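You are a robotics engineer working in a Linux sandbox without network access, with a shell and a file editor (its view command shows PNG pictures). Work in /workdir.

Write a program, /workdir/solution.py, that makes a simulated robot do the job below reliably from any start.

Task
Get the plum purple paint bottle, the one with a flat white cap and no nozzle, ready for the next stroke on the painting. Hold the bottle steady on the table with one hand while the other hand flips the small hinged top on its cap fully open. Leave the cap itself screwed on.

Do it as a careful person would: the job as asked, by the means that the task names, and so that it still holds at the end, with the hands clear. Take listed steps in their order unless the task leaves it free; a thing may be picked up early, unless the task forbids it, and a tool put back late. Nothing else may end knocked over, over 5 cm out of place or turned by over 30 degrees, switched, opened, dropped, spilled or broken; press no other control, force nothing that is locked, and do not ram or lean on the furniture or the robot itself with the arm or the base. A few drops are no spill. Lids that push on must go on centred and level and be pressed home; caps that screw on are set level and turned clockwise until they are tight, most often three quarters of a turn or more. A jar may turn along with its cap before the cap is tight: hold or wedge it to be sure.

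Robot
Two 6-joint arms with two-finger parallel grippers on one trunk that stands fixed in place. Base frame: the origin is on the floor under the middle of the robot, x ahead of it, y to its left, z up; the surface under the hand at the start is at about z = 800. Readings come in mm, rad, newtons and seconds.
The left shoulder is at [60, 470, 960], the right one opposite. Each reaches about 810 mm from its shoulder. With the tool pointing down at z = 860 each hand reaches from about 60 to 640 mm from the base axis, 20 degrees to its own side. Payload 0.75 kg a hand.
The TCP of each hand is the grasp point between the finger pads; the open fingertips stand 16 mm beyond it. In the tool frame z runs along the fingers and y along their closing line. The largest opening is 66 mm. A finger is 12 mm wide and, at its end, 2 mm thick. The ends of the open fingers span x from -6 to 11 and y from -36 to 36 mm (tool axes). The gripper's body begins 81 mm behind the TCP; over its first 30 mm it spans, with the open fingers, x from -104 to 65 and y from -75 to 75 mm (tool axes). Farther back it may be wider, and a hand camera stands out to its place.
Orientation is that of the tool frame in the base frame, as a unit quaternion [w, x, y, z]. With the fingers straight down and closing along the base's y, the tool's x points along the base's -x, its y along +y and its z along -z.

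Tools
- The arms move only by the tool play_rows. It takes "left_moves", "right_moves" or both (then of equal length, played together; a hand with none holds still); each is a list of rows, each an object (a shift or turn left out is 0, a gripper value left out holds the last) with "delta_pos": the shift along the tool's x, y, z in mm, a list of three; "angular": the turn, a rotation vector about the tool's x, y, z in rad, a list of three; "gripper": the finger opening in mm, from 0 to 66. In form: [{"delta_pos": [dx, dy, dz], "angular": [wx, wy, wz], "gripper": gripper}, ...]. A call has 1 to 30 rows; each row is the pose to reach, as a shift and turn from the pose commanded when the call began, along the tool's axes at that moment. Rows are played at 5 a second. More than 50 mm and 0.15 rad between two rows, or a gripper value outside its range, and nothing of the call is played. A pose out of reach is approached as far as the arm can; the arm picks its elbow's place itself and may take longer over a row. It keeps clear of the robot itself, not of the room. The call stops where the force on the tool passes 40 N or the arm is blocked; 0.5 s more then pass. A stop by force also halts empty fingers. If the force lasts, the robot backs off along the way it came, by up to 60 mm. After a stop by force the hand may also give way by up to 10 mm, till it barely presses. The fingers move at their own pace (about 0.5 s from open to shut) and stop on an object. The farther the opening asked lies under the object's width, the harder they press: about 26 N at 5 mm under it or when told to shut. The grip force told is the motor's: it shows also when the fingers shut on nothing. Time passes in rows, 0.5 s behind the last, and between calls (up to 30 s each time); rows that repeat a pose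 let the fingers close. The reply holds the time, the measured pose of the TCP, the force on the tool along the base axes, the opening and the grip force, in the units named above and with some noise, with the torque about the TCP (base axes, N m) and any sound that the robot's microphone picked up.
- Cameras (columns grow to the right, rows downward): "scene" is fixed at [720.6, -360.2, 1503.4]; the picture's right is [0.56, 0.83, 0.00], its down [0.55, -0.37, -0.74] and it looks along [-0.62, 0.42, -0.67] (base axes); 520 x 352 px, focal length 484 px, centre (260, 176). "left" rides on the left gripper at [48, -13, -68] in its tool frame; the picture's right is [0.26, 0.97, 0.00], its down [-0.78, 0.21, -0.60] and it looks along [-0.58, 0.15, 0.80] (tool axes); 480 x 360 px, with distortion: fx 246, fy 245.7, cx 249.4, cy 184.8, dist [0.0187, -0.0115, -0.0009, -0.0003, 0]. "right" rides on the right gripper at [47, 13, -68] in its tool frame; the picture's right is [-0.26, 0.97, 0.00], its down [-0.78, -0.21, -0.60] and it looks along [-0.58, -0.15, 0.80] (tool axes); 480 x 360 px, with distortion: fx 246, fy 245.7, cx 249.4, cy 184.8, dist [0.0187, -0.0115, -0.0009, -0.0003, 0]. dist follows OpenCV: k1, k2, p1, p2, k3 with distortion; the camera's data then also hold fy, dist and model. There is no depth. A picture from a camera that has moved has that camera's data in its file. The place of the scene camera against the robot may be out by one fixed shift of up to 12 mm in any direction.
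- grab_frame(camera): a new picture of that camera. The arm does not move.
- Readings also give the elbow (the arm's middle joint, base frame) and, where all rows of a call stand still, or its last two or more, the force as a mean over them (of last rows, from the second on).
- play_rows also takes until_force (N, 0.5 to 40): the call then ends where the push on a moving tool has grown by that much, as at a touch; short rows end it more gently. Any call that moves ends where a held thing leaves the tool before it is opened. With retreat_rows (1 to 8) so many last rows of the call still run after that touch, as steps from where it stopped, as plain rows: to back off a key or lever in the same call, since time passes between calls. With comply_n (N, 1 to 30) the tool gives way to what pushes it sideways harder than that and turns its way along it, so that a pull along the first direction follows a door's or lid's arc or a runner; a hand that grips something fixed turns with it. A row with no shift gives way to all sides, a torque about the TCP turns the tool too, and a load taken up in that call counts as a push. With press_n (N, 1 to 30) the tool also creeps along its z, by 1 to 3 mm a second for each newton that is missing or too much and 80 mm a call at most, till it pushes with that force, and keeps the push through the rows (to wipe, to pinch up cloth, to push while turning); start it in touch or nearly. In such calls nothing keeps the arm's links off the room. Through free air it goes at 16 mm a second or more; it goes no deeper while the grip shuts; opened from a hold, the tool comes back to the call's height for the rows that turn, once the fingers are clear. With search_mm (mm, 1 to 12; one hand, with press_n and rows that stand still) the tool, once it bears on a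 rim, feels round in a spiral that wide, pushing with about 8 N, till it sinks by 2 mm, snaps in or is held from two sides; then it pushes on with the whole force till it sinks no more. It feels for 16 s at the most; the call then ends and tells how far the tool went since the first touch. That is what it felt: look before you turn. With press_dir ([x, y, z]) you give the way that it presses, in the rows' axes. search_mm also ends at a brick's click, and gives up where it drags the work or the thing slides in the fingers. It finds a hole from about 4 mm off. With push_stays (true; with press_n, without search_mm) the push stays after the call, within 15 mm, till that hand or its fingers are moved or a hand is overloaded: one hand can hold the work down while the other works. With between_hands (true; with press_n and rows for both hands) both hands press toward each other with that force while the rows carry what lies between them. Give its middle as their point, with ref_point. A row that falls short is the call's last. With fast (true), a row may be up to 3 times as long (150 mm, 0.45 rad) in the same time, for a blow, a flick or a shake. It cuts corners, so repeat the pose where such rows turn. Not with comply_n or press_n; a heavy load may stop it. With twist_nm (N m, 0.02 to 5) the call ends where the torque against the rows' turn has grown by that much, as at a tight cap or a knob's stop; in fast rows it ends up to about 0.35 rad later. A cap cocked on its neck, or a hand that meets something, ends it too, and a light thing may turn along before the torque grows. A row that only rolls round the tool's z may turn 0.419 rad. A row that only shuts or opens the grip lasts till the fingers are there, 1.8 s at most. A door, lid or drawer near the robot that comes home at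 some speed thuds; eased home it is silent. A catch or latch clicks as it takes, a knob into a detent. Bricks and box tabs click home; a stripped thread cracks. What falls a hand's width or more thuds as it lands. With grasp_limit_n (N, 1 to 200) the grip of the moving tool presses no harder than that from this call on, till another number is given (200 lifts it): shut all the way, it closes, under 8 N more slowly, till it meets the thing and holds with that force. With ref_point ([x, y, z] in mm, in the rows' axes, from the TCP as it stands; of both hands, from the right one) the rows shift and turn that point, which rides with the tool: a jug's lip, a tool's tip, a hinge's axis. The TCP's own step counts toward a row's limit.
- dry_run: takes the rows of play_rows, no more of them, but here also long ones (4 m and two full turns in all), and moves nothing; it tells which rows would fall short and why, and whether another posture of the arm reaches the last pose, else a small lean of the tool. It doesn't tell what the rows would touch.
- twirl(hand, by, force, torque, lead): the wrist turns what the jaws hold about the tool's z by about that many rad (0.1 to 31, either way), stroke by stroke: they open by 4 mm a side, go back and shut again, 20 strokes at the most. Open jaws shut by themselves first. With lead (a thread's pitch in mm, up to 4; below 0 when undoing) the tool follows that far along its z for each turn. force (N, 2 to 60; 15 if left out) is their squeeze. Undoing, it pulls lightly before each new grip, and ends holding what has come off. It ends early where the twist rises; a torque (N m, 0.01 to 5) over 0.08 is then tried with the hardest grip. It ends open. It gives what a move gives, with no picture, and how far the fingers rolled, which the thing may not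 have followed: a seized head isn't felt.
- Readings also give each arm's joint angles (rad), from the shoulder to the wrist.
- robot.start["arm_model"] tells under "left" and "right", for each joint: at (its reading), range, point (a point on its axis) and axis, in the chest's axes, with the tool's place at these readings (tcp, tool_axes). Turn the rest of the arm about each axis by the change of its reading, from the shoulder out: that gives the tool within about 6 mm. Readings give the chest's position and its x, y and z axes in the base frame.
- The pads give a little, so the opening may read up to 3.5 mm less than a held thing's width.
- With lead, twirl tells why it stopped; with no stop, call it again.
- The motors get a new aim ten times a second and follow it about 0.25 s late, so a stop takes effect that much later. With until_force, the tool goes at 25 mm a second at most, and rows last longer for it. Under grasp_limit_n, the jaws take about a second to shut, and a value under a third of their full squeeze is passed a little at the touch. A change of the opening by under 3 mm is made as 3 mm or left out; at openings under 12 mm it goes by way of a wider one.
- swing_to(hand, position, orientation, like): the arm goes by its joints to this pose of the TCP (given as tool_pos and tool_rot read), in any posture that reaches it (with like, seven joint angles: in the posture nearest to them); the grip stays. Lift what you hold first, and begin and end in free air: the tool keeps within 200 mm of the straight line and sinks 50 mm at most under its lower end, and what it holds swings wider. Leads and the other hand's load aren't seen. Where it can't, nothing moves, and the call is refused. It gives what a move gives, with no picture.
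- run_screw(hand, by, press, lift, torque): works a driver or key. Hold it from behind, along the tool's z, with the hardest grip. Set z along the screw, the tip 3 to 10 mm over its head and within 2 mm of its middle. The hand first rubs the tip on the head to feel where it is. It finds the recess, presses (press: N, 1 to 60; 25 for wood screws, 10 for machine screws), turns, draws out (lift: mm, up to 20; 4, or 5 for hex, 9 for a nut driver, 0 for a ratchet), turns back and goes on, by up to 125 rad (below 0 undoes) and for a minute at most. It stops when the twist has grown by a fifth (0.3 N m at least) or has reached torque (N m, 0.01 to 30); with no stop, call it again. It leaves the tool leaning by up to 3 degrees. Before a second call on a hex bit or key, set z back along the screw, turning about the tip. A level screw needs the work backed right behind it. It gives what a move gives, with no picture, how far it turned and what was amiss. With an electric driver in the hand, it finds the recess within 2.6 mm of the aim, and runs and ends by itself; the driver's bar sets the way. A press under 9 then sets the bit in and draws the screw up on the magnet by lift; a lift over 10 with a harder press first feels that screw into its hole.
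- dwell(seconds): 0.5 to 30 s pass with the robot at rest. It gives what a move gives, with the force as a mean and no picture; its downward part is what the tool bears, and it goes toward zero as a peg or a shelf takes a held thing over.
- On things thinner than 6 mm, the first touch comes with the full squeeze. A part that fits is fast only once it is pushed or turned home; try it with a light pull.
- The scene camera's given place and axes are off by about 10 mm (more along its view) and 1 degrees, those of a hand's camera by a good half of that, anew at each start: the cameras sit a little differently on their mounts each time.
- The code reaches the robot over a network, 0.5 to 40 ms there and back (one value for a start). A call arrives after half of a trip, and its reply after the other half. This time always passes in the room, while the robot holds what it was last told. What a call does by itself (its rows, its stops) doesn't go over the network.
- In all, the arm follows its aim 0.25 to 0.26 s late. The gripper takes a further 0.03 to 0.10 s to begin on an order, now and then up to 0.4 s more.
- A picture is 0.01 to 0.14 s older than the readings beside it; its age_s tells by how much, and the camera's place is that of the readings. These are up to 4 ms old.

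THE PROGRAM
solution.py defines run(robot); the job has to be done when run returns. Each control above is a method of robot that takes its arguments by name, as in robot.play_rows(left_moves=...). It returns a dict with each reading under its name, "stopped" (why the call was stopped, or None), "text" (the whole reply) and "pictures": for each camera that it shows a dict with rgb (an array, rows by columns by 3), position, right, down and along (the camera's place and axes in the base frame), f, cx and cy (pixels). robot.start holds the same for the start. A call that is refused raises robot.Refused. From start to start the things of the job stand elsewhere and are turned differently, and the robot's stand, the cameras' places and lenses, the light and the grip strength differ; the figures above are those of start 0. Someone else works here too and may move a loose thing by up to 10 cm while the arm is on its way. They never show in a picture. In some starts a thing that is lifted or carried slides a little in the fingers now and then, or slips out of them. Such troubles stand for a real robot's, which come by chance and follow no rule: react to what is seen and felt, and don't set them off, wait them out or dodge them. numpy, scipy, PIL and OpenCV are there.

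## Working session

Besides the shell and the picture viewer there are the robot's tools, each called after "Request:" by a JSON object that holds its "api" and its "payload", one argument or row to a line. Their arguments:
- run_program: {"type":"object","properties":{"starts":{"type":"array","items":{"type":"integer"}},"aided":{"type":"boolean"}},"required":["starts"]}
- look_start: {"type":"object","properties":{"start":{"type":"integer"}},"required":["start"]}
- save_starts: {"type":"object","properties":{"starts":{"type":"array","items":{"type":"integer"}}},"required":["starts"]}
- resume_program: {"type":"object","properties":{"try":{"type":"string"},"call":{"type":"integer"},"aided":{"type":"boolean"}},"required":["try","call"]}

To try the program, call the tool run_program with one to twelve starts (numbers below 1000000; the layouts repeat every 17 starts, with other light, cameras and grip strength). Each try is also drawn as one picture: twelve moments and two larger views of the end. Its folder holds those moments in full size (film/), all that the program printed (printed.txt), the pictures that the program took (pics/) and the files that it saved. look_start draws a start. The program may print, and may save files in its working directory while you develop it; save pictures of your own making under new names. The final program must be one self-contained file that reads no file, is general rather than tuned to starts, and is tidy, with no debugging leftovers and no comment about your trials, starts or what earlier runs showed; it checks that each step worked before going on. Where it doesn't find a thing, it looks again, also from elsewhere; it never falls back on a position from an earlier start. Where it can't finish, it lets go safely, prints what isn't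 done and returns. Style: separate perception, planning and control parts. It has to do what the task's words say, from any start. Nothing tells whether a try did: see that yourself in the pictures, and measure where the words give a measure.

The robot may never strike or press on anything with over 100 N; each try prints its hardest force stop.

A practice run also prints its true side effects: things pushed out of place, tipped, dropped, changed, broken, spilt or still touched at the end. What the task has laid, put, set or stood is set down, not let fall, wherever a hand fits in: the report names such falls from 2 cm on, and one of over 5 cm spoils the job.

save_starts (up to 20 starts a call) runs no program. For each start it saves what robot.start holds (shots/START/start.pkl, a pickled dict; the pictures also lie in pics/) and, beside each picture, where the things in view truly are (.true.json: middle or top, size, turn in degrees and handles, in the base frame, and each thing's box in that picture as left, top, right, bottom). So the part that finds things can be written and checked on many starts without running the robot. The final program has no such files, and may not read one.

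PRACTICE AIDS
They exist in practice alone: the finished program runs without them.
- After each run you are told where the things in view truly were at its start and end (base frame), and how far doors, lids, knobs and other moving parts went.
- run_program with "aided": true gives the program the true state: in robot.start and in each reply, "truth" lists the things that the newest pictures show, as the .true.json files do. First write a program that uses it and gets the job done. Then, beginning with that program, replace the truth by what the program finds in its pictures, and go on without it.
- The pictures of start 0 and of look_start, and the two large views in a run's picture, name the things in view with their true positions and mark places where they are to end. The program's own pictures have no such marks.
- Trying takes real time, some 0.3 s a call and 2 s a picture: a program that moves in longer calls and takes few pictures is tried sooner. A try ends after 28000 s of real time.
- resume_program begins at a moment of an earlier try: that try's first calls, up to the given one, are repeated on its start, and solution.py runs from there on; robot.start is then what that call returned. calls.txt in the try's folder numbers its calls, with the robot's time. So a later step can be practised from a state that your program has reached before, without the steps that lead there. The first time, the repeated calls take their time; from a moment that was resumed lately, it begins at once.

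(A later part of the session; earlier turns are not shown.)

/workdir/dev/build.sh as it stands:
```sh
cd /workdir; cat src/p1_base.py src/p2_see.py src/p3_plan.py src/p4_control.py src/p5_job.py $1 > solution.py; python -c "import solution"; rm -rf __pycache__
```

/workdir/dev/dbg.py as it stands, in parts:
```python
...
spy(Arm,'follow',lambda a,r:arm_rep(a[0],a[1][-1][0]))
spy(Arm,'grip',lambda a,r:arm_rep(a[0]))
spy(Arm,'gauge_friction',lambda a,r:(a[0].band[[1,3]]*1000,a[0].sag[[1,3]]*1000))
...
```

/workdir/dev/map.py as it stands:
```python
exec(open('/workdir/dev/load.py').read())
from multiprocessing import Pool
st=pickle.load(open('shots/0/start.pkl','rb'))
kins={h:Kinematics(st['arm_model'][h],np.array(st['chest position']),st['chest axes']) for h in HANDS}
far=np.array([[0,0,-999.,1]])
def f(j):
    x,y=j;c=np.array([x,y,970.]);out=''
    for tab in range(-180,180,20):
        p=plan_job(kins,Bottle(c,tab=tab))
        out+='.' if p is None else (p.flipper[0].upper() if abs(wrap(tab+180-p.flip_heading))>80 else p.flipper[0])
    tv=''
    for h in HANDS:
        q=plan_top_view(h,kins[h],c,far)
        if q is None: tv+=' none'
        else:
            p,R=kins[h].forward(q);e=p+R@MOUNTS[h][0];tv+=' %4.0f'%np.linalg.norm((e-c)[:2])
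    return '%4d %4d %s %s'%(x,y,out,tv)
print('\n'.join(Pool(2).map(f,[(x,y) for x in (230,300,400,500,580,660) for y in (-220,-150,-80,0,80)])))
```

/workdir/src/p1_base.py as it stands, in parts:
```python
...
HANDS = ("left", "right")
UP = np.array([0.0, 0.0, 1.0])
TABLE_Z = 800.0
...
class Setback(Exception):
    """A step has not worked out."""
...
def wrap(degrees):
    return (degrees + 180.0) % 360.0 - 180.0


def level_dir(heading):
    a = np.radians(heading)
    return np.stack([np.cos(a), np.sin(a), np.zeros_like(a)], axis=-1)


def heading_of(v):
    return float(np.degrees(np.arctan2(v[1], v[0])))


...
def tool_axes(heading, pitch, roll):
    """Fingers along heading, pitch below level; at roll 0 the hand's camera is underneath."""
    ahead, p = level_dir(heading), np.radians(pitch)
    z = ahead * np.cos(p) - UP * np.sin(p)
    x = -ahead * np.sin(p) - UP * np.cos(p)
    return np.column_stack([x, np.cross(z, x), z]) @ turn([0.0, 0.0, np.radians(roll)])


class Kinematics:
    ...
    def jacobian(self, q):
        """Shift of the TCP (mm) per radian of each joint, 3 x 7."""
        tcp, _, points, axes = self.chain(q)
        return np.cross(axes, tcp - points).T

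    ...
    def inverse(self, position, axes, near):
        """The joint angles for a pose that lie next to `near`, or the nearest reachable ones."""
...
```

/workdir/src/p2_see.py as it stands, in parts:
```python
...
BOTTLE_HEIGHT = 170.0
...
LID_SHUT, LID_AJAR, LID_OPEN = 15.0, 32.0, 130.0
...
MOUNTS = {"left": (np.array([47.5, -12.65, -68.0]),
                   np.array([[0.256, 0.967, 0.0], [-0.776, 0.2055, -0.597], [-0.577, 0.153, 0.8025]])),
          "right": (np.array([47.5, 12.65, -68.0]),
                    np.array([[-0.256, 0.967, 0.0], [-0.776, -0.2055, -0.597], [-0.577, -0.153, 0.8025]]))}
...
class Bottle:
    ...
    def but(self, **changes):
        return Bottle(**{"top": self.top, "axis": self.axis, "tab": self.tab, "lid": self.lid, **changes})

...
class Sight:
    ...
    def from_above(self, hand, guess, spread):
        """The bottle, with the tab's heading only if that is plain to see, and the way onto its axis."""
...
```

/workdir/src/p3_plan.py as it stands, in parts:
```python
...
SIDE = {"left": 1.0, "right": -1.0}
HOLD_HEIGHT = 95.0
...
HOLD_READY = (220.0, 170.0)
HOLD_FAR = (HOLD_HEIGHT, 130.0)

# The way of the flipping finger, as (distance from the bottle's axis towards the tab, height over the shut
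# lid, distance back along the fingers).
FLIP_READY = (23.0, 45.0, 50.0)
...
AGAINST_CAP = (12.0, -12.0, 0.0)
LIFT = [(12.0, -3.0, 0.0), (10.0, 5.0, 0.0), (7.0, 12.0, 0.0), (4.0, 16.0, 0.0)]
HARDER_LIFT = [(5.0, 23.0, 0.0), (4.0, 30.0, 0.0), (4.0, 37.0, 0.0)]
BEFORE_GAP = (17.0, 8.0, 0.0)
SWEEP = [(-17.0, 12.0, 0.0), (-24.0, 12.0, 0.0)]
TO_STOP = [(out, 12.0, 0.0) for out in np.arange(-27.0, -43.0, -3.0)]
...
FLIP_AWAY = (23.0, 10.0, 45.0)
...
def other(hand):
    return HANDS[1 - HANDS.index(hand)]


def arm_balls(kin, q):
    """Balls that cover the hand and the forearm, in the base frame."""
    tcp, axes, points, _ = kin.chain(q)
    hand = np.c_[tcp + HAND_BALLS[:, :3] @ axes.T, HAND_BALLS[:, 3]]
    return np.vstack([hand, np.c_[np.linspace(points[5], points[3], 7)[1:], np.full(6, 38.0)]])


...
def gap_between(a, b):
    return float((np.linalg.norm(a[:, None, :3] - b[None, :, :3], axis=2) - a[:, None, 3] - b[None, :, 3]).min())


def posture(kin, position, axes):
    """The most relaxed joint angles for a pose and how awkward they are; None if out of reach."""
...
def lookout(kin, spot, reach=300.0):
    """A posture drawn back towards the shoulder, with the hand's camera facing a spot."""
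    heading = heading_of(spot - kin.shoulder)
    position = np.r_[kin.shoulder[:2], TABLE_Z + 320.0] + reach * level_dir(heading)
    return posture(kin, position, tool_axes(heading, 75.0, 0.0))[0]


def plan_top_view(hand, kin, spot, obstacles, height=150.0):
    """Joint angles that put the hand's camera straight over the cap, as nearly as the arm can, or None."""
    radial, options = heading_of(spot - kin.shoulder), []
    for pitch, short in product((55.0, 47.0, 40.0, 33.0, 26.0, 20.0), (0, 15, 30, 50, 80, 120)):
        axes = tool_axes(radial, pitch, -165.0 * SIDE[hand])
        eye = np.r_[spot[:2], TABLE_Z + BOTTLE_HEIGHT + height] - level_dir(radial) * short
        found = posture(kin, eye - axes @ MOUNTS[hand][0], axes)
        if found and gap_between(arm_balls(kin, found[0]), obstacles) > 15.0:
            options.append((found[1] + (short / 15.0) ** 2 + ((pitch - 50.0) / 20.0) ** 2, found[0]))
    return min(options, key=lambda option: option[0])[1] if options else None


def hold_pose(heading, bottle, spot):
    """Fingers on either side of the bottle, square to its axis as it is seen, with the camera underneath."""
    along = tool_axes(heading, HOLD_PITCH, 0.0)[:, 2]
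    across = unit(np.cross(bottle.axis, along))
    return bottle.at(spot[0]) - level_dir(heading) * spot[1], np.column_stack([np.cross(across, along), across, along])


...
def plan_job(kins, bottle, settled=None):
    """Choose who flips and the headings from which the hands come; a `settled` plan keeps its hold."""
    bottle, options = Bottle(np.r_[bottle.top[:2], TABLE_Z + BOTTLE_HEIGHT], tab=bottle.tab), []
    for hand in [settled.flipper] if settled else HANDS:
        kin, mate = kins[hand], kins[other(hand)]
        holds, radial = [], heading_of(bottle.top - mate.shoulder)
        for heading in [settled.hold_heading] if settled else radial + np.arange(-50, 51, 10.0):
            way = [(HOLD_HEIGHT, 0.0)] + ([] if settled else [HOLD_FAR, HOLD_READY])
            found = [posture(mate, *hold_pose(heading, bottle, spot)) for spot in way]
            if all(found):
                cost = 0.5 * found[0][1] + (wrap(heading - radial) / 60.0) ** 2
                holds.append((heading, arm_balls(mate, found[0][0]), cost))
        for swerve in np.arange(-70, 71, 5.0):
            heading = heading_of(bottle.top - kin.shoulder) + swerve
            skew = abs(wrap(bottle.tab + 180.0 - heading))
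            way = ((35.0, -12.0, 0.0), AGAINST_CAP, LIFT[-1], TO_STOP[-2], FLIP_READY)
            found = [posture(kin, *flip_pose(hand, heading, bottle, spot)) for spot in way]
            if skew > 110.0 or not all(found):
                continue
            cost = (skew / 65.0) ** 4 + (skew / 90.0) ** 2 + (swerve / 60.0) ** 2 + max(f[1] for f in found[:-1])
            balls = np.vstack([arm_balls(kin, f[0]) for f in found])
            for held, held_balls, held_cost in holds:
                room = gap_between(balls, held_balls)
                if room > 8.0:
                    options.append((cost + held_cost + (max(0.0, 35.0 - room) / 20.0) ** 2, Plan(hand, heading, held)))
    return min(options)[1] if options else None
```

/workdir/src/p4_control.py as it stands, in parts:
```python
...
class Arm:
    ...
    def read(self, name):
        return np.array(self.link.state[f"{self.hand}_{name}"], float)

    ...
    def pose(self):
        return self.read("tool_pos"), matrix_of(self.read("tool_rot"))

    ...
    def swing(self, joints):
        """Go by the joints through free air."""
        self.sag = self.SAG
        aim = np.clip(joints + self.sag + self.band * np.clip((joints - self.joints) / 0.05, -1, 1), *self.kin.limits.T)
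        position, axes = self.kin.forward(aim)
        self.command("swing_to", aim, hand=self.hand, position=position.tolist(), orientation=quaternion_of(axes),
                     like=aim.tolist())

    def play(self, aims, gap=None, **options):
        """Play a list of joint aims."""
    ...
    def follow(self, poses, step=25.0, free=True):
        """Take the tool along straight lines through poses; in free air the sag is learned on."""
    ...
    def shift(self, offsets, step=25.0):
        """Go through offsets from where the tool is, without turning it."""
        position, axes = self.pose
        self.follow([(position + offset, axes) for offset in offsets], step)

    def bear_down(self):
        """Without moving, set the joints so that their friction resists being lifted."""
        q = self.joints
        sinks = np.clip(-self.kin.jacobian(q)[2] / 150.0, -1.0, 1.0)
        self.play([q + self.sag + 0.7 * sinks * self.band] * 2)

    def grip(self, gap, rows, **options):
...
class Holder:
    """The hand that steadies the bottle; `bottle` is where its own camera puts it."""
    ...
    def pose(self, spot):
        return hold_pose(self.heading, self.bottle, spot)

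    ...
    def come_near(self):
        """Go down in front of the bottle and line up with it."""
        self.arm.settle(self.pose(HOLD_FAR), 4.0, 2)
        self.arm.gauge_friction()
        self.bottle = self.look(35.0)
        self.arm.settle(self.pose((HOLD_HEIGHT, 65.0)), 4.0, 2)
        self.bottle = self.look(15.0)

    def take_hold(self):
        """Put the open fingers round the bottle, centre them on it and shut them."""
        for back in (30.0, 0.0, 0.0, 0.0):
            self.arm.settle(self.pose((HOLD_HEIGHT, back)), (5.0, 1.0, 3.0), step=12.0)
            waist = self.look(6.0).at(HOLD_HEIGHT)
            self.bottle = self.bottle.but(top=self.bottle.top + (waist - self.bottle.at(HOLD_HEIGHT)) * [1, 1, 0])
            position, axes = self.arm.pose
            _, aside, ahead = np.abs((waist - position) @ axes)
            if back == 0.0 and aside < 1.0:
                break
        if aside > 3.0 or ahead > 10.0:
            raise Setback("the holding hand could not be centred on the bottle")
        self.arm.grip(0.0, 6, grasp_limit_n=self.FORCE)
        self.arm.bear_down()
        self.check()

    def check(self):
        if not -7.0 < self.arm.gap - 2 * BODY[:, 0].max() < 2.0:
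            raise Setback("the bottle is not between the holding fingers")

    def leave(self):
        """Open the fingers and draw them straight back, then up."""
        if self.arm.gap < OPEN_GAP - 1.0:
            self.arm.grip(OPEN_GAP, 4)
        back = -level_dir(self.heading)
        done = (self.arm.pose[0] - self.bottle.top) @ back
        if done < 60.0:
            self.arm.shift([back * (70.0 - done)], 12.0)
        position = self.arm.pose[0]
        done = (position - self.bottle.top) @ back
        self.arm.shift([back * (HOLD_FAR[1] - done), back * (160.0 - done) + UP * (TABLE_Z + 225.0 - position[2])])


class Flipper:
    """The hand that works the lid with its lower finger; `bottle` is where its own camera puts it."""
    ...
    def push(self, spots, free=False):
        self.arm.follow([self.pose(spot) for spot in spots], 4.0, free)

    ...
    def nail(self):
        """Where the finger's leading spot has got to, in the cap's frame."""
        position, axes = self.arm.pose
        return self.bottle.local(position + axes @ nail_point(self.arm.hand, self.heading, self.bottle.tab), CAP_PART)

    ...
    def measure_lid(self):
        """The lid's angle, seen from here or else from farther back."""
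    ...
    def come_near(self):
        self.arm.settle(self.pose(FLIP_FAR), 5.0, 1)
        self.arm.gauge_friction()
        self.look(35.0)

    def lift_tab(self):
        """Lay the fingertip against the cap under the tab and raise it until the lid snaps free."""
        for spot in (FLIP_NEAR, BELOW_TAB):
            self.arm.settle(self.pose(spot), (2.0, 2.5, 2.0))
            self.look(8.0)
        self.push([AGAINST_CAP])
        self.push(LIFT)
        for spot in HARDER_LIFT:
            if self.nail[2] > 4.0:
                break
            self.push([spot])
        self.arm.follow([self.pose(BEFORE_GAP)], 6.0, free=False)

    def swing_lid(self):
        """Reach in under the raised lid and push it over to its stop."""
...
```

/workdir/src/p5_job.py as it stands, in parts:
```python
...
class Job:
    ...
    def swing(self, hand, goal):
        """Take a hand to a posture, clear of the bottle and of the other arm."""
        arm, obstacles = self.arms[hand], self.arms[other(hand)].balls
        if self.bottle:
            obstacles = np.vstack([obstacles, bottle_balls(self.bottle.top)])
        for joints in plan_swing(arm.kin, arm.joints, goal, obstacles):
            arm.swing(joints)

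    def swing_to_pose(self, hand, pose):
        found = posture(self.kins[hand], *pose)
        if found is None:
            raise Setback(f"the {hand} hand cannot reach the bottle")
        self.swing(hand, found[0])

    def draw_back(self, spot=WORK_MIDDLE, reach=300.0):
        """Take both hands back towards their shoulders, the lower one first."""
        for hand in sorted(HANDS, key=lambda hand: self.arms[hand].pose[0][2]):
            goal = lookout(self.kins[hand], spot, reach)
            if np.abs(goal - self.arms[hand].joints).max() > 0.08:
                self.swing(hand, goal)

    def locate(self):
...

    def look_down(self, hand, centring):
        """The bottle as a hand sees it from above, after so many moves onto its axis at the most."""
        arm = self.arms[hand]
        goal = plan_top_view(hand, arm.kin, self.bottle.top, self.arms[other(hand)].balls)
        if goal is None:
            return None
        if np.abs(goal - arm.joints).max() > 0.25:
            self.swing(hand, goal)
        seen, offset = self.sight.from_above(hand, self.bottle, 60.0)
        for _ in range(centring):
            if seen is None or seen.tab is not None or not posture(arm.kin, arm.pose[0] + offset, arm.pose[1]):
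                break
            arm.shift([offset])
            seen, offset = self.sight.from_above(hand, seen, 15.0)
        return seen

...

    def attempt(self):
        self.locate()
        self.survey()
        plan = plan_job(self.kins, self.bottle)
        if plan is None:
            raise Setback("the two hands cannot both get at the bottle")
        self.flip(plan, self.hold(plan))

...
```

```bash
cd /workdir && for s in 16 26; do sed -n '/== Holder take_hold/,$p' runs/011_start$s/notes.txt | grep -v from_above | cut -c1-150; done
```

```text
15 == Holder take_hold t 
16 follow l [412.3  -6.5 894.6] err [ 0.5  1.6 -1.4] F (-8.80 12.10 4.20) gap 65.90 0.10 lag [ -4   0   0 -19  -7  -2   3] 0.0s
17 follow l [412.6  -8.4 894.8] err [ 0.8 -0.3 -1.2] F (-7.60 11.80 6.60) gap 65.90 0.00 lag [  3  -4   0 -15  -2  -3  -2] 0.0s
18    TRUE lid -0.00 ((428.00 -26.00 880.00) -109.00 0) ((428.00 -26.00 956.00) -109.00)
18 fit_bottle B([435.6 -26.  971.1] ax[2.3 1.9] tab -110 lid 0 c0.98 b0.83 l0.98) 0.5s
19 follow l [431.9 -28.3 895.6] err [-0.7  0.1 -0.4] F (-9.40 12.20 4.30) gap 65.90 0.10 lag [ -4  -3   0 -18  -2   1   3] 0.0s
20    TRUE lid -0.00 ((428.00 -26.00 880.00) -109.00 0) ((428.00 -26.00 956.00) -109.00)
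20 fit_bottle B([435.4 -26.3 971.3] ax[2.3 1.7] tab -110 lid 0 c0.91 b0.91 l0.90) 0.5s
21 grip l [432.8 -29.  895.1] err None F (-7.00 9.20 3.50) gap 52.10 19.90 lag [ -4  -6   0 -11 -10  -4   6] 0.0s
22 == Job flip t 32.80
22 == Job watch t 32.80
23    TRUE lid -0.00 ((429.00 -25.00 880.00) -109.00 0) ((429.00 -25.00 957.00) -109.00)
23 fit_bottle B([430.  -28.1 963.4] ax[0.3 2. ] tab None lid 0 c0.87 b0.88 l0.89) 0.6s
23 find_tab (-108.00 0.39) 0.0s
23 plan_job (right 70.06 -43.55) 0.1s
24 swing r [ 405.1 -103.1 1046.5] err [-0.3  0.1  1.5] F (9.80 9.70 -3.30) gap 65.90 0.10 lag [ -5 -33   0   2   2 -12  -7] 0.0s
24 == Flipper come_near t 
25 follow r [ 405.4 -104.5 1001.2] err [0.2 0.3 1.1] F (0.30 2.30 6.40) gap 65.90 0.20 lag [ -4   1   0   3   6 -11  -3] 0.0s
27 gauge_friction [17.  8.] [-19.8  -6.2] 0.0s
28    TRUE lid -0.00 ((429.00 -25.00 880.00) -109.00 0) ((430.00 -25.00 957.00) -109.00)
28 fit_bottle B([433.4 -24.1 959.9] ax[0.5 2.4] tab -108 lid 0 c0.74 b0.64 l0.88) 0.6s
28 == Flipper lift_tab t 
29 follow r [421.6 -69.  985.3] err [ 0.8 -1.6  0.5] F (-9.30 -8.40 2.60) gap 65.90 0.00 lag [  6  -2   0 -16   6   4  -5] 0.0s
30    TRUE lid -0.00 ((429.00 -25.00 880.00) -109.00 0) ((430.00 -25.00 957.00) -109.00)
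30 fit_bottle B([433.9 -22.5 960.5] ax[-0.   2.2] tab -108 lid 0 c0.80 b0.51 l0.98) 0.5s
31 follow r [426.4 -51.6 984.5] err [ 0.2  1.  -0.7] F (-9.60 -8.60 1.50) gap 65.90 0.10 lag [  3  -5   0 -13   2  -1  -2] 0.0s
32    TRUE lid -0.00 ((429.00 -26.00 880.00) -109.00 0) ((430.00 -25.00 957.00) -109.00)
32 fit_bottle B([434.  -23.  961.1] ax[-0.4  2.2] tab -108 lid 0 c0.89 b0.57 l0.88) 0.5s
33 follow r [430.4 -44.6 985.3] err [ 0.7 -2.  -0.1] F (-11.90 -13.70 3.20) gap 65.90 0.10 lag [  6   0   0 -17   6  -6   3] 0.0s
33 push (12.00 -12.00 0.00) nail [ 13.8   1.5 -12.3] 0.0s
34 follow r [ 432.   -34.5 1012. ] err [-0.  -0.5 -1.1] F (0.70 -1.20 -8.30) gap 65.90 0.00 lag [  5 -40   0 -15   2   4   3] 0.0s
34 push (4.00 16.00 0.00) nail [ 4.5  0.2 14.8] 0.0s
35 follow r [ 427.3  -46.1 1003.5] err [-0.7  0.5 -2.1] F (11.80 12.00 -3.50) gap 65.90 0.20 lag [ -3 -42   0   1   2  -5   3] 0.0s
35 == Flipper measure_lid t 
36    TRUE lid 37.80 ((432.00 -24.00 881.00) -109.00 3) ((431.00 -21.00 957.00) -109.00)
36 fit_lid B([435.7 -18.4 961.2] ax[-1.6  4.4] tab -112 lid 39 c0.71 b0.69 l0.71) 0.8s
36 == Flipper swing_lid t 
37 follow r [ 428.7  -41.8 1005.5] err [-0.9 -0.2 -0.8] F (-8.90 -9.80 1.60) gap 65.90 0.20 lag [  3  -4   0 -17  -4   2   6] 0.0s
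38 follow r [ 435.8  -23.2 1006.3] err [ 0.  -0.5  1.3] F (-10.70 -10.70 0.60) gap 65.90 0.10 lag [  4  -1   0 -16   2   2   0] 0.0s
38 push (-3.00 8.17 0.00) nail [-2.4  0.3  9.4] 0.0s
39 follow r [ 442.1   -2.9 1007.1] err [-0.1 -0.4 -0.4] F (-9.90 -13.20 1.90) gap 65.90 0.10 lag [  4  -1   0 -20  -9   4  11] 0.0s
39 push (-24.00 12.00 0.00) nail [-23.7  -0.   11.6] 0.0s
40    TRUE lid 130.00 ((432.00 -24.00 881.00) -109.00 3) ((430.00 -21.00 957.00) -109.00)
40 fit_lid B([434.6 -19.6 965.3] ax[-1.3  4.4] tab -110 lid 131 c0.91 b0.28 l0.92) 0.7s
41 follow r [ 444.    -1.  1006.7] err [ 0.8 -1.4 -0.6] F (-11.10 -15.20 2.10) gap 65.90 0.10 lag [  7  -2   0 -23 -14   8  16] 0.0s
41 push (-27.00 12.00 0.00) nail [-26.1   1.2  11.3] 0.0s
42 follow r [ 422.7  -55.1 1016.2] err [-0.2  2.5 -1.5] F (11.40 11.00 -4.70) gap 65.90 0.10 lag [ -6 -41   0   5   3 -12  -5] 0.0s
42 == Flipper measure_lid t 
43    TRUE lid 130.00 ((432.00 -24.00 881.00) -109.00 2) ((431.00 -21.00 957.00) -109.00)
43 fit_lid B([434.7 -20.5 962.6] ax[-2.7  3.3] tab -110 lid 131 c0.78 b0.57 l0.79) 0.7s
43 == Job clear_away t 55.30
43 == Flipper leave t 
44 follow r [ 410.1  -87.9 1063.8] err [ 1.6  0.7 -0.5] F (1.10 0.00 -8.00) gap 65.90 0.00 lag [  5 -41   0 -12  -1   5   7] 0.0s
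44 == Holder leave t 
45 grip l [434.6 -28.  894.7] err None F (-0.70 2.20 1.20) gap 65.90 0.10 lag [  2 -10   0  -4  -5  -1   1] 0.0s
46 follow l [383.6  19.5 893.4] err [ 0.3 -1.2 -1.3] F (7.20 -12.40 -8.20) gap 65.90 0.10 lag [ -1 -41   0   3 -16  -6  16] 0.0s
47 follow l [ 317.    83.9 1029.8] err [-0.6  1.7  4.8] F (0.40 1.30 -10.20) gap 65.90 0.00 lag [ -1 -26   0 -15 -15   1  18] 0.0s
48 swing l [ 249.7  240.8 1122.6] err [-1.9  1.7  2.6] F (0.60 -1.20 -9.20) gap 65.90 0.00 lag [ -3 -22   0 -18  -4   6   7] 0.0s
49 swing r [ 250.2 -241.4 1123.9] err [-1.3 -2.1  3.9] F (1.80 1.10 -7.90) gap 65.90 0.00 lag [  6 -25   0 -13  -1   1  -2] 0.0s
15 == Holder take_hold t 
16 follow r [539.1  -3.6 898.6] err [ 0.1 -0.9 -0.6] F (-13.90 -12.10 4.40) gap 66.00 0.10 lag [  4  -5   0 -19   5   4  -4] 0.0s
17    TRUE lid -0.00 ((561.00 20.00 880.00) -219.00 0) ((561.00 20.00 956.00) -219.00)
17 fit_bottle B([555.   19.9 974.1] ax[-1.  -1.6] tab 140 lid 0 c0.99 b0.74 l0.99) 0.5s
18 follow r [555.8  22.4 899.6] err [-0.4  0.4  0.4] F (-11.70 -14.20 4.70) gap 66.00 0.10 lag [  3  -5   0 -19  -1   6   0] 0.0s
19    TRUE lid -0.00 ((561.00 20.00 880.00) -219.00 0) ((561.00 20.00 956.00) -219.00)
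19 fit_bottle B([555.1  20.5 973.6] ax[-0.9 -1.4] tab 140 lid 0 c1.00 b0.67 l1.00) 0.5s
20 grip r [557.2  22.9 899.4] err None F (-12.20 -10.50 5.20) gap 52.90 18.50 lag [  4  -8   0 -10  16  -3 -10] 0.0s
21 == Job flip t 31.50
21 == Job watch t 31.50
22 swing l [ 541.6   46.5 1026.4] err [ 1.5  1.7 -9.7] F (0.20 -0.10 -8.70) gap 66.00 0.10 lag [  4 -47   0 -22   0   9  -1] 0.0s
23    TRUE lid -0.00 ((561.00 20.00 880.00) -219.00 0) ((561.00 20.00 956.00) -219.00)
23 fit_bottle B([562.6  27.  961.7] ax[-1.8 -3.2] tab None lid 0 c0.85 b0.85 l0.79) 0.9s
23 plan_job (left -61.41 54.40) 0.0s
24 swing l [ 528.8   56.4 1115.3] err [ 0.1 -1.4 -6.2] F (5.30 -5.80 -3.30) gap 66.00 0.10 lag [ -1 -47   0  -6  -2  -3   1] 0.0s
25 swing l [ 498.7   98.3 1127.2] err [ 0.5 -0.5 -2.1] F (15.90 -9.60 -0.60) gap 66.00 0.10 lag [ -4 -41   0   0  -2  -1   6] 0.0s
26 swing l [ 515.5   89.8 1043.6] err [0.9 0.5 0.7] F (-1.50 -0.70 4.60) gap 66.00 0.00 lag [  0  -1   0  -7 -10   5   6] 0.0s
26 == Flipper come_near t 
27 follow l [516.6  91.9 997.3] err [ 0.5  0.  -0.6] F (1.80 -1.20 5.70) gap 66.00 0.10 lag [-2 -3  0  4 10  8 -9] 0.0s
29 gauge_friction [19.5  7.9] [-23.1  -8.5] 0.0s
30    TRUE lid -0.00 ((561.00 20.00 880.00) -219.00 0) ((562.00 20.00 957.00) -219.00)
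30 fit_bottle B([550.2   1.9 970.4] ax[-2.2 -1.1] tab 138 lid 0 c0.68 b0.68 l0.59) 0.7s
30 == Flipper lift_tab t 
31 follow l [521.5  36.1 994.8] err [0.1 0.7 0.8] F (-12.40 9.70 1.10) gap 66.00 0.00 lag [  4  -1   0 -17  13   0  -4] 0.0s
32    TRUE lid -0.00 ((561.00 20.00 880.00) -219.00 0) ((562.00 21.00 957.00) -219.00)
32 fit_bottle B([554.5   2.5 972.3] ax[-2.5 -1.1] tab 138 lid 0 c0.90 b0.48 l0.87) 0.5s
33 follow l [532.5  24.2 995. ] err [ 0.   0.5 -0.8] F (-12.90 11.00 2.60) gap 66.00 0.00 lag [  4  -2   0 -20  -3  -1   4] 0.0s
34    TRUE lid -0.00 ((561.00 20.00 880.00) -219.00 0) ((562.00 21.00 957.00) -219.00)
34 fit_bottle B([555.7   3.8 971.6] ax[-3.2 -0.8] tab 138 lid 0 c0.90 b0.45 l0.90) 0.6s
35 follow l [541.4  15.5 995.9] err [-0.6 -2.1  0.8] F (-18.40 13.20 3.00) gap 66.00 0.00 lag [ -3  -4   0 -12  12  -1 -12] 0.0s
35 push (12.00 -12.00 0.00) nail [ 11.    2.  -11.2] 0.0s
36 follow l [ 547.    10.9 1020.3] err [ 0.7 -0.9 -3. ] F (-12.20 11.00 0.40) gap 66.00 0.00 lag [  2  -9   0 -19 -21   0  23] 0.0s
36 push (4.00 16.00 0.00) nail [ 2.9  0.4 13. ] 0.0s
37 follow l [ 537.3   19.1 1012.3] err [ 0.2 -1.5 -2.6] F (15.70 -13.90 -4.70) gap 66.00 0.00 lag [ -3 -48   0  -1  -4   6   0] 0.0s
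37 == Flipper measure_lid t 
38    TRUE lid 46.10 ((564.00 18.00 880.00) -219.00 0) ((564.00 18.00 957.00) -219.00)
38 fit_lid B([559.2   1.7 969.7] ax[-2.7 -1.5] tab 137 lid 47 c0.81 b0.63 l0.78) 0.8s
38 == Flipper swing_lid t 
39 follow l [ 541.4   18.9 1015.1] err [0.8 0.5 0.1] F (-14.30 10.70 0.80) gap 66.00 0.00 lag [  0  -2   0 -17   7   0  -6] 0.0s
40 follow l [ 554.8    4.2 1015. ] err [-0.7 -0.8 -0.3] F (-15.30 13.00 2.20) gap 66.00 0.00 lag [  4  -3   0 -17   2  -4   0] 0.0s
40 push (-3.00 9.70 0.00) nail [-3.1  1.1  9.5] 0.0s
41 follow l [ 570.9   -9.4 1016.6] err [-0.1 -0.3 -1.4] F (-15.20 13.10 2.00) gap 66.00 0.00 lag [  5  -6   0 -16   3  -8  -2] 0.0s
41 push (-24.00 12.00 0.00) nail [-24.1   0.4  10.7] 0.0s
42    TRUE lid 121.70 ((564.00 18.00 880.00) -219.00 0) ((564.00 18.00 956.00) -219.00)
42 fit_lid B([560.6   5.3 969.5] ax[-1.3 -2.2] tab 136 lid 122 c0.93 b0.32 l0.95) 0.6s
43 follow l [ 572.7  -11.7 1017.6] err [-0.5 -0.6 -0.4] F (-15.50 12.40 1.60) gap 66.00 0.10 lag [  2  -4   0 -19   1   1  -2] 0.0s
43 push (-27.00 12.00 0.00) nail [-26.9   0.7  11.6] 0.0s
44    TRUE lid 126.70 ((564.00 18.00 880.00) -219.00 0) ((564.00 18.00 956.00) -219.00)
44 fit_lid B([560.9   5.6 969.5] ax[-1.3 -2.2] tab 136 lid 127 c0.94 b0.32 l0.98) 0.7s
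45 follow l [ 574.7  -13.8 1018.3] err [-0.7 -0.7  0.2] F (-16.10 13.20 2.50) gap 66.00 0.00 lag [ -3  -3   0 -17  10   8  -9] 0.0s
45 push (-30.00 12.00 0.00) nail [-29.8   0.9  12.3] 0.0s
46 follow l [ 532.8   33.5 1024.2] err [-0.6 -1.9 -1.2] F (15.20 -12.10 -4.40) gap 66.00 0.00 lag [ -5 -47   0   2   9   9  -8] 0.0s
46 == Flipper measure_lid t 
47    TRUE lid 130.00 ((564.00 18.00 880.00) -219.00 0) ((564.00 18.00 956.00) -219.00)
47 fit_lid B([557.7   2.5 969.8] ax[-3.  -2.1] tab 137 lid 127 c0.85 b0.60 l0.75) 0.8s
47 == Job clear_away t 59.10
47 == Flipper leave t 
48 follow l [ 510.1   60.6 1070.4] err [-0.  -0.   0.2] F (2.30 0.70 -8.00) gap 66.00 0.10 lag [  4 -44   0 -19 -13  -5  12] 0.0s
48 == Holder leave t 
49 grip r [559.5  21.9 899.5] err None F (1.10 -0.30 3.90) gap 65.90 0.10 lag [  2 -13   0  -1  -8   1   9] 0.0s
50 follow r [517.1 -38.1 897.8] err [ 1.   0.6 -1.7] F (13.70 11.90 -8.60) gap 65.90 0.10 lag [ -1 -48   0   4  12  -8  -7] 0.0s
51 follow r [ 463.5 -113.1 1029.3] err [-0.6 -0.9  4.3] F (-0.70 -0.20 -8.70) gap 65.90 0.10 lag [ -1 -38   0 -17  -4   5   7] 0.0s
52 swing r [ 249.6 -241.3 1124.4] err [-1.9 -2.2  4.4] F (1.90 0.30 -8.30) gap 65.90 0.00 lag [  2 -24   0 -14   4   2  -4] 0.0s
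53 swing l [ 249.1  241.7 1123.8] err [-2.4  2.6  3.8] F (7.70 -7.00 5.80) gap 66.00 0.20 lag [  0 -24   0   0   0   0  -5] 0.0s
```

```bash
cd /workdir && python - <<'E'
import glob,re,numpy as np
for d in sorted(glob.glob('runs/009*')+glob.glob('runs/010*')+glob.glob('runs/007*')):
    L=open(d+'/notes.txt').read().split('\n');o=d[5:]+' sk'+L[0].split()[-1]
    k=0
    for i,l in enumerate(L):
        if ' nail (' in l and k<4:
            v=np.array(re.findall(r'\[([^\]]*)\]',l)[0].split(),float);t=L[i+1].split()[3];k+=1
            o+=' | r%.1f z%.1f lid %s'%(v[0],v[2],t)
    print(o)
E
```

```text
007_start0 sk-13.77 | r12.8 z-14.8 lid -0.0 | r13.2 z-9.2 lid -0.0 | r1.4 z11.3 lid 45.5 | r-6.7 z12.3 lid 63.7
007_start1 sk-72.8 | r15.1 z-12.5 lid -0.0 | r14.7 z3.2 lid 15.3 | r6.4 z15.4 lid 39.6 | r-2.1 z21.3 lid 59.1
009_start10 sk42.13 | r16.4 z-12.6 lid -0.0 | r16.0 z-9.7 lid -0.0 | r9.3 z4.2 lid 23.3 | r4.5 z9.7 lid 39.6
009_start2 sk-55.95 | r14.8 z-15.3 lid -0.0 | r14.5 z-7.0 lid 1.1 | r9.7 z1.3 lid 18.2 | r3.4 z7.9 lid 38.0
009_start3 sk-18.72 | r12.9 z-12.3 lid -0.0 | r13.3 z-8.6 lid -0.0 | r12.7 z-7.8 lid -0.0 | r3.7 z8.4 lid 35.9
009_start4 sk53.01 | r14.6 z-13.1 lid -0.0 | r14.7 z-4.9 lid 6.0 | r10.0 z4.3 lid 26.2 | r4.3 z10.7 lid 44.6
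009_start5 sk-7.38 | r12.6 z-11.6 lid -0.0 | r12.8 z-8.3 lid -0.0 | r10.8 z-2.2 lid 8.7 | r4.7 z15.0 lid 40.9
009_start6 sk55.8 | r16.4 z-14.3 lid -0.0 | r16.3 z-9.5 lid -0.0 | r10.5 z5.5 lid 25.8 | r5.3 z9.3 lid 39.2
009_start7 sk-61.17 | r15.8 z-15.0 lid -0.0 | r16.4 z-9.6 lid -0.0 | r15.7 z-9.4 lid -0.0 | r4.5 z8.0 lid 36.9
009_start8 sk-64.81 | r16.8 z-16.7 lid -0.0 | r17.1 z-8.6 lid -0.0 | r9.3 z-1.1 lid 16.6 | r3.3 z8.3 lid 42.7
009_start9 sk23.77 | r13.4 z-12.2 lid -0.0 | r13.1 z-13.1 lid -0.0 | r11.3 z-10.2 lid -0.0 | r4.2 z5.2 lid 34.4
010_start11 sk7.28 | r12.6 z-11.0 lid -0.0 | r12.6 z-10.2 lid -0.0 | r10.9 z-6.7 lid -0.0 | r1.0 z8.9 lid 37.8
010_start12 sk7.86 | r12.3 z-12.6 lid -0.0 | r12.2 z-11.2 lid -0.0 | r10.0 z-0.9 lid 13.1 | r3.3 z9.5 lid 40.1
010_start13 sk-49.1 | r16.0 z-12.9 lid -0.0 | r15.0 z-4.7 lid 1.0 | r14.3 z-1.8 lid 6.0 | r5.9 z14.5 lid 38.4
010_start14 sk-27.38 | r13.8 z-12.0 lid -0.0 | r13.9 z-6.3 lid 0.2 | r10.5 z4.6 lid 23.2 | r4.2 z11.8 lid 42.1
010_start15 sk-27.51 | r14.3 z-12.7 lid -0.0 | r14.4 z-8.9 lid -0.0 | r13.4 z-6.1 lid -0.0 | r5.3 z10.1 lid 37.6
010_start16 sk-0.9 | r12.7 z-12.2 lid -0.0 | r13.1 z-11.6 lid -0.0 | r11.5 z-7.7 lid -0.0 | r2.2 z8.2 lid 29.7
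010_start17 sk-18.78 | r13.2 z-11.1 lid -0.0 | r13.7 z-6.8 lid -0.0 | r10.4 z4.3 lid 21.5 | r4.5 z12.1 lid 42.0
010_start18 sk-77.8 | r16.7 z-18.3 lid -0.0 | r16.4 z-11.8 lid -0.0 | r16.0 z-4.0 lid 0.7 | r14.5 z1.4 lid 11.3
010_start19 sk-55.95 | r15.2 z-14.2 lid -0.0 | r15.4 z-10.4 lid -0.0 | r11.4 z2.9 lid 20.3 | r6.5 z9.7 lid 37.9
010_start20 sk-18.73 | r13.0 z-12.4 lid -0.0 | r13.0 z-11.0 lid -0.0 | r8.2 z2.9 lid 19.7 | r2.8 z9.2 lid 37.9
```

```bash
cd /workdir && python - <<'E'
def rep(f,a,b):
    s=open(f).read();assert s.count(a)==1,(f,a,s.count(a));open(f,'w').write(s.replace(a,b))
f='src/p3_plan.py'
rep(f,'''LIFT = [(12.0, -3.0, 0.0), (10.0, 5.0, 0.0), (7.0, 12.0, 0.0), (4.0, 16.0, 0.0)]
HARDER_LIFT = [(5.0, 23.0, 0.0), (4.0, 30.0, 0.0), (4.0, 37.0, 0.0)]
''','''PRY = [(11.5, 4.0, 0.0), (10.5, 9.0, 0.0), (9.5, 14.0, 0.0), (8.0, 20.0, 0.0), (6.0, 27.0, 0.0), (4.0, 35.0, 0.0)]
RAISE = [(4.0, 17.0, 0.0), (2.0, 22.0, 0.0)]
''')
rep(f,"AGAINST_CAP, LIFT[-1], TO_STOP[-2]","AGAINST_CAP, RAISE[0], TO_STOP[-2]")
s=open(f).read();a=s.index('def plan_top_view');b=s.index('def hold_pose')
s=s[:a]+'''def top_view_posture(kin, position, axes, obstacles):
    """Like `posture`, but only with the arm well bent and clear of the obstacles."""
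    found = posture(kin, position, axes)
    return found if found and found[0][3] > 0.75 and gap_between(arm_balls(kin, found[0]), obstacles) > 15.0 else None


def plan_top_view(hand, kin, spot, obstacles):
    """Joint angles that put the hand's camera straight over the cap, as nearly as the arm can, or None."""
    radial, options = heading_of(spot - kin.shoulder), []
    for pitch, short, height in product((55, 47, 40, 33, 26, 20), (0, 15, 30, 50, 80, 120), (150, 175, 200)):
        axes = tool_axes(radial, pitch, -165.0 * SIDE[hand])
        eye = np.r_[spot[:2], TABLE_Z + BOTTLE_HEIGHT + height] - level_dir(radial) * short
        found = top_view_posture(kin, eye - axes @ MOUNTS[hand][0], axes, obstacles)
        if found:
            cost = found[1] + (short / 15.0) ** 2 + ((pitch - 50.0) / 20.0) ** 2 + (height - 150.0) / 30.0
            options.append((cost, found[0]))
    return min(options, key=lambda option: option[0])[1] if options else None


'''+s[b:]
open(f,'w').write(s)

f='src/p4_control.py'
rep(f,'''        self.push(LIFT)
        for spot in HARDER_LIFT:
            if self.nail[2] > 4.0:
                break
            self.push([spot])
''','''        for spots, height in ((PRY, 0.0), (RAISE, 11.0)):
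            for spot in spots:
                if self.nail[2] < height:
                    self.push([spot])
''')
rep(f,'''    def bear_down(self):
        """Without moving, set the joints so that their friction resists being lifted."""
        q = self.joints
        sinks = np.clip(-self.kin.jacobian(q)[2] / 150.0, -1.0, 1.0)
        self.play([q + self.sag + 0.7 * sinks * self.band] * 2)
''','''    def bear_down(self, depth):
        """Aim a little lower, with the joints set so that their friction resists being lifted."""
        position, axes = self.pose
        q = self.kin.inverse(position - UP * depth, axes, self.joints)
        sinks = np.clip(-self.kin.jacobian(q)[2] / 150.0, -1.0, 1.0)
        self.play([q + self.sag + 0.7 * sinks * self.band] * 2)
''')
rep(f,"self.arm.bear_down()","self.arm.bear_down(4.0)")
rep(f,'''    def leave(self):
        """Draw the finger out from the lid, away from the cap and up."""
        out, _, height = self.nail
        spots = [(max(out, FLIP_AWAY[0]), height, back) for back in (15.0, FLIP_AWAY[2])]
        self.arm.follow([self.pose(spot) for spot in spots + [(FLIP_AWAY[0], 65.0, FLIP_AWAY[2])]], 15.0)
''','''    def back_out(self):
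        """Draw the finger out from under the tab or the lid, wherever it is."""
        height = self.nail[2]
        self.arm.follow([self.pose((FLIP_AWAY[0], height, back)) for back in (15.0, FLIP_AWAY[2])], 15.0, free=False)

    def leave(self):
        self.back_out()
        self.arm.follow([self.pose((FLIP_AWAY[0], 65.0, FLIP_AWAY[2]))])
''')

f='src/p5_job.py'
s=open(f).read();a=s.index('    def look_down');b=s.index('    def attempt')
s=s[:a]+'''    def go_above(self, hand, obstacles):
        """Put a hand's camera over the cap; tells whether the arm can."""
        goal = plan_top_view(hand, self.kins[hand], self.bottle.top, obstacles)
        if goal is not None:
            self.swing(hand, goal)
        return goal is not None

    def survey(self):
        """Look straight down on the cap to see which way its tab points."""
        for hand in sorted(HANDS, key=lambda hand: np.linalg.norm(self.bottle.top - self.kins[hand].shoulder)):
            arm, obstacles = self.arms[hand], self.arms[other(hand)].balls
            if not self.go_above(hand, obstacles):
                continue
            for spread in (60.0, 15.0, 15.0, 15.0):
                seen, offset = self.sight.from_above(hand, self.bottle, spread)
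                if seen is None:
                    raise Setback("the bottle was not where it had been seen")
                self.bottle, (position, axes) = seen, arm.pose
                if seen.tab is not None:
                    return
                if not top_view_posture(arm.kin, position + offset, axes, obstacles):
                    break
                arm.shift([offset])
            self.draw_back()
        raise Setback("the tab of the hinged top could not be made out")

    def watch(self, hand):
        """Make sure from above that the bottle has been neither moved nor turned."""
        seen, _ = self.sight.from_above(hand, self.bottle, 60.0)
        if seen is None:
            raise Setback("the bottle is no longer where it stood")
        moved = np.linalg.norm((seen.top - self.bottle.top)[:2])
        turned = 0.0 if seen.tab is None else wrap(seen.tab - self.bottle.tab)
        self.bottle = seen.but(tab=self.bottle.tab + turned)
        if moved > 35.0 or abs(turned) > 25.0:
            raise Setback("the bottle has been moved")

    def hold(self, plan):
        """One hand takes hold of the bottle while the other watches from above."""
        arm = self.arms[other(plan.flipper)]
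        holder = Holder(arm, self.sight, plan.hold_heading, self.bottle)
        self.swing_to_pose(arm.hand, holder.pose(HOLD_READY))
        way = [arm_balls(arm.kin, posture(arm.kin, *holder.pose(spot))[0]) for spot in (HOLD_FAR, HOLD_ON)]
        watched = self.go_above(plan.flipper, np.vstack(way + [arm.balls]))
        if watched:
            self.watch(plan.flipper)
        self.near.append(holder)
        holder.come_near()
        holder.take_hold()
        if watched:
            self.watch(plan.flipper)
        return holder

    def flip(self, plan, holder):
        """The other hand snaps the lid free and swings it over, as often as it takes."""
        plan = plan_job(self.kins, self.bottle, plan) or plan
        flipper = Flipper(self.arms[plan.flipper], self.sight, plan.flip_heading, self.bottle)
        self.swing_to_pose(plan.flipper, flipper.pose(FLIP_READY))
        self.near.append(flipper)
        flipper.come_near()
        for stroke in range(6):
            holder.check()
            try:
                if flipper.bottle.lid < LID_AJAR:
                    flipper.lift_tab()
                else:
                    flipper.swing_lid()
            except Setback as setback:
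                print(f"Setback: {setback}.")
                flipper.back_out()
            self.bottle = self.bottle.but(lid=flipper.measure_lid())
            if self.bottle.lid > LID_OPEN - 8.0:
                return
            if stroke >= 2 and self.bottle.lid < LID_SHUT:
                break
        raise Setback(f"the hinged top only got to {self.bottle.lid:.0f} degrees")

'''+s[b:]
s=s.replace('''        """Take a hand to a posture, clear of the bottle and of the other arm."""
        arm, obstacles = self.arms[hand], self.arms[other(hand)].balls
''','''        """Take a hand to a posture, clear of the bottle and of the other arm, unless it is there."""
        arm, obstacles = self.arms[hand], self.arms[other(hand)].balls
        if np.abs(goal - arm.joints).max() < 0.03:
            return
''')
s=s.replace('''            goal = lookout(self.kins[hand], spot, reach)
            if np.abs(goal - self.arms[hand].joints).max() > 0.08:
                self.swing(hand, goal)
''','''            self.swing(hand, lookout(self.kins[hand], spot, reach))
''')
open(f,'w').write(s)
f='src/p3_plan.py'
rep(f,"HOLD_FAR = (HOLD_HEIGHT, 130.0)\n","HOLD_FAR = (HOLD_HEIGHT, 130.0)\nHOLD_ON = (HOLD_HEIGHT, 0.0)\n")
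rep(f,"way = [(HOLD_HEIGHT, 0.0)] +","way = [HOLD_ON] +")
E
sed -i "s/spy(Arm,'grip'/spy(Arm,'bear_down',lambda a,r:arm_rep(a[0]))\nspy(Arm,'grip'/" dev/dbg.py
sh dev/build.sh dev/dbg.py; python dev/map.py | cut -c1-9,30-
cat > dev/sum.py <<'E'
"""one line a run"""
import glob,re,sys,numpy as np
for d in sorted(sum([glob.glob(p) for p in sys.argv[1:]],[]),key=lambda d:(d[:8],int(d.split('start')[1]))):
    L=open(d+'/notes.txt').read().split('\n');o=[d[5:]]
    P=[l for l in L if ' plan_job (' in l]
    if P: w=P[-1].replace('(',' ').replace(')',' ').split();o+=[w[2][0]]
    T=[(int(l.split()[0]),np.array(re.findall(r'-?\d+\.?\d*',l.split('TRUE lid')[1]),float)) for l in L if 'TRUE' in l and 'None' not in l]
    if T and P:
        t0=T[0][1];o+=['sk%.0f'%((t0[4]+180-float(w[3])+180)%360-180)]
        g=[int(l.split()[0]) for l in L if ' bear_down ' in l]
        if g:
            A=np.array([t for i,t in T if i>g[-1]]);d0=np.linalg.norm(A[:,6:9]-A[0,6:9],axis=1)
            o+=['grip%.0f'%np.linalg.norm(A[0,6:8]-t0[6:8]),'capmove%.0f'%d0.max(),'tilt%.0f'%A[:,5].max(),'end%.0f'%A[-1,0]]
    o+=['tabs']+['%s/%s'%tuple(re.findall(r'-?\d+\.?\d*',l.split('find_tab')[1])[:2]) for l in L if 'find_tab' in l]
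    o=[x.replace('.00/','/') for x in o]
    on=False
    for l in L:
        if 'lift_tab' in l: o+=['|L'];on=True
        if 'swing_lid' in l: o+=['|S'];on=False
        if on and ' push ' in l: v=np.array(re.findall(r'\[([^\]]*)\]',l)[0].split(),float);o+=['%.0f,%.0f'%(v[0],v[2])]
        if 'fit_lid' in l: o+=['<%s %s>'%(re.findall(r'lid (-?\d+)',l)[0],re.findall(r' l(\d\.\d+)',l)[0][1:])]
        if 'STOPPED' in l or 'REFUSED' in l: o+=['!!'+l[:40]]
        if 'Job locate' in l and l[0]!='0': o+=['RESTART']
    print(' '.join(o))
E
```

```text
 230 -220   15    0
 230 -150    0    0
 230  -80    0    0
 230    0    0    0
 230   80    0    0
 300 -220   30    0
 300 -150    0    0
 300  -80    0    0
 300    0    0    0
 300   80    0    0
 400 -220   80    0
 400 -150   15    0
 400  -80    0    0
 400    0    0    0
 400   80    0    0
 500 -220  120    0
 500 -150   80    0
 500  -80   15    0
 500    0    0    0
 500   80    0   15
 580 -220 none    0
 580 -150  120    0
 580  -80   80    0
 580    0   15   15
 580   80    0   80
 660 -220 none    0
 660 -150 none    0
 660  -80  120   15
 660    0   80   80
 660   80   15  120
```

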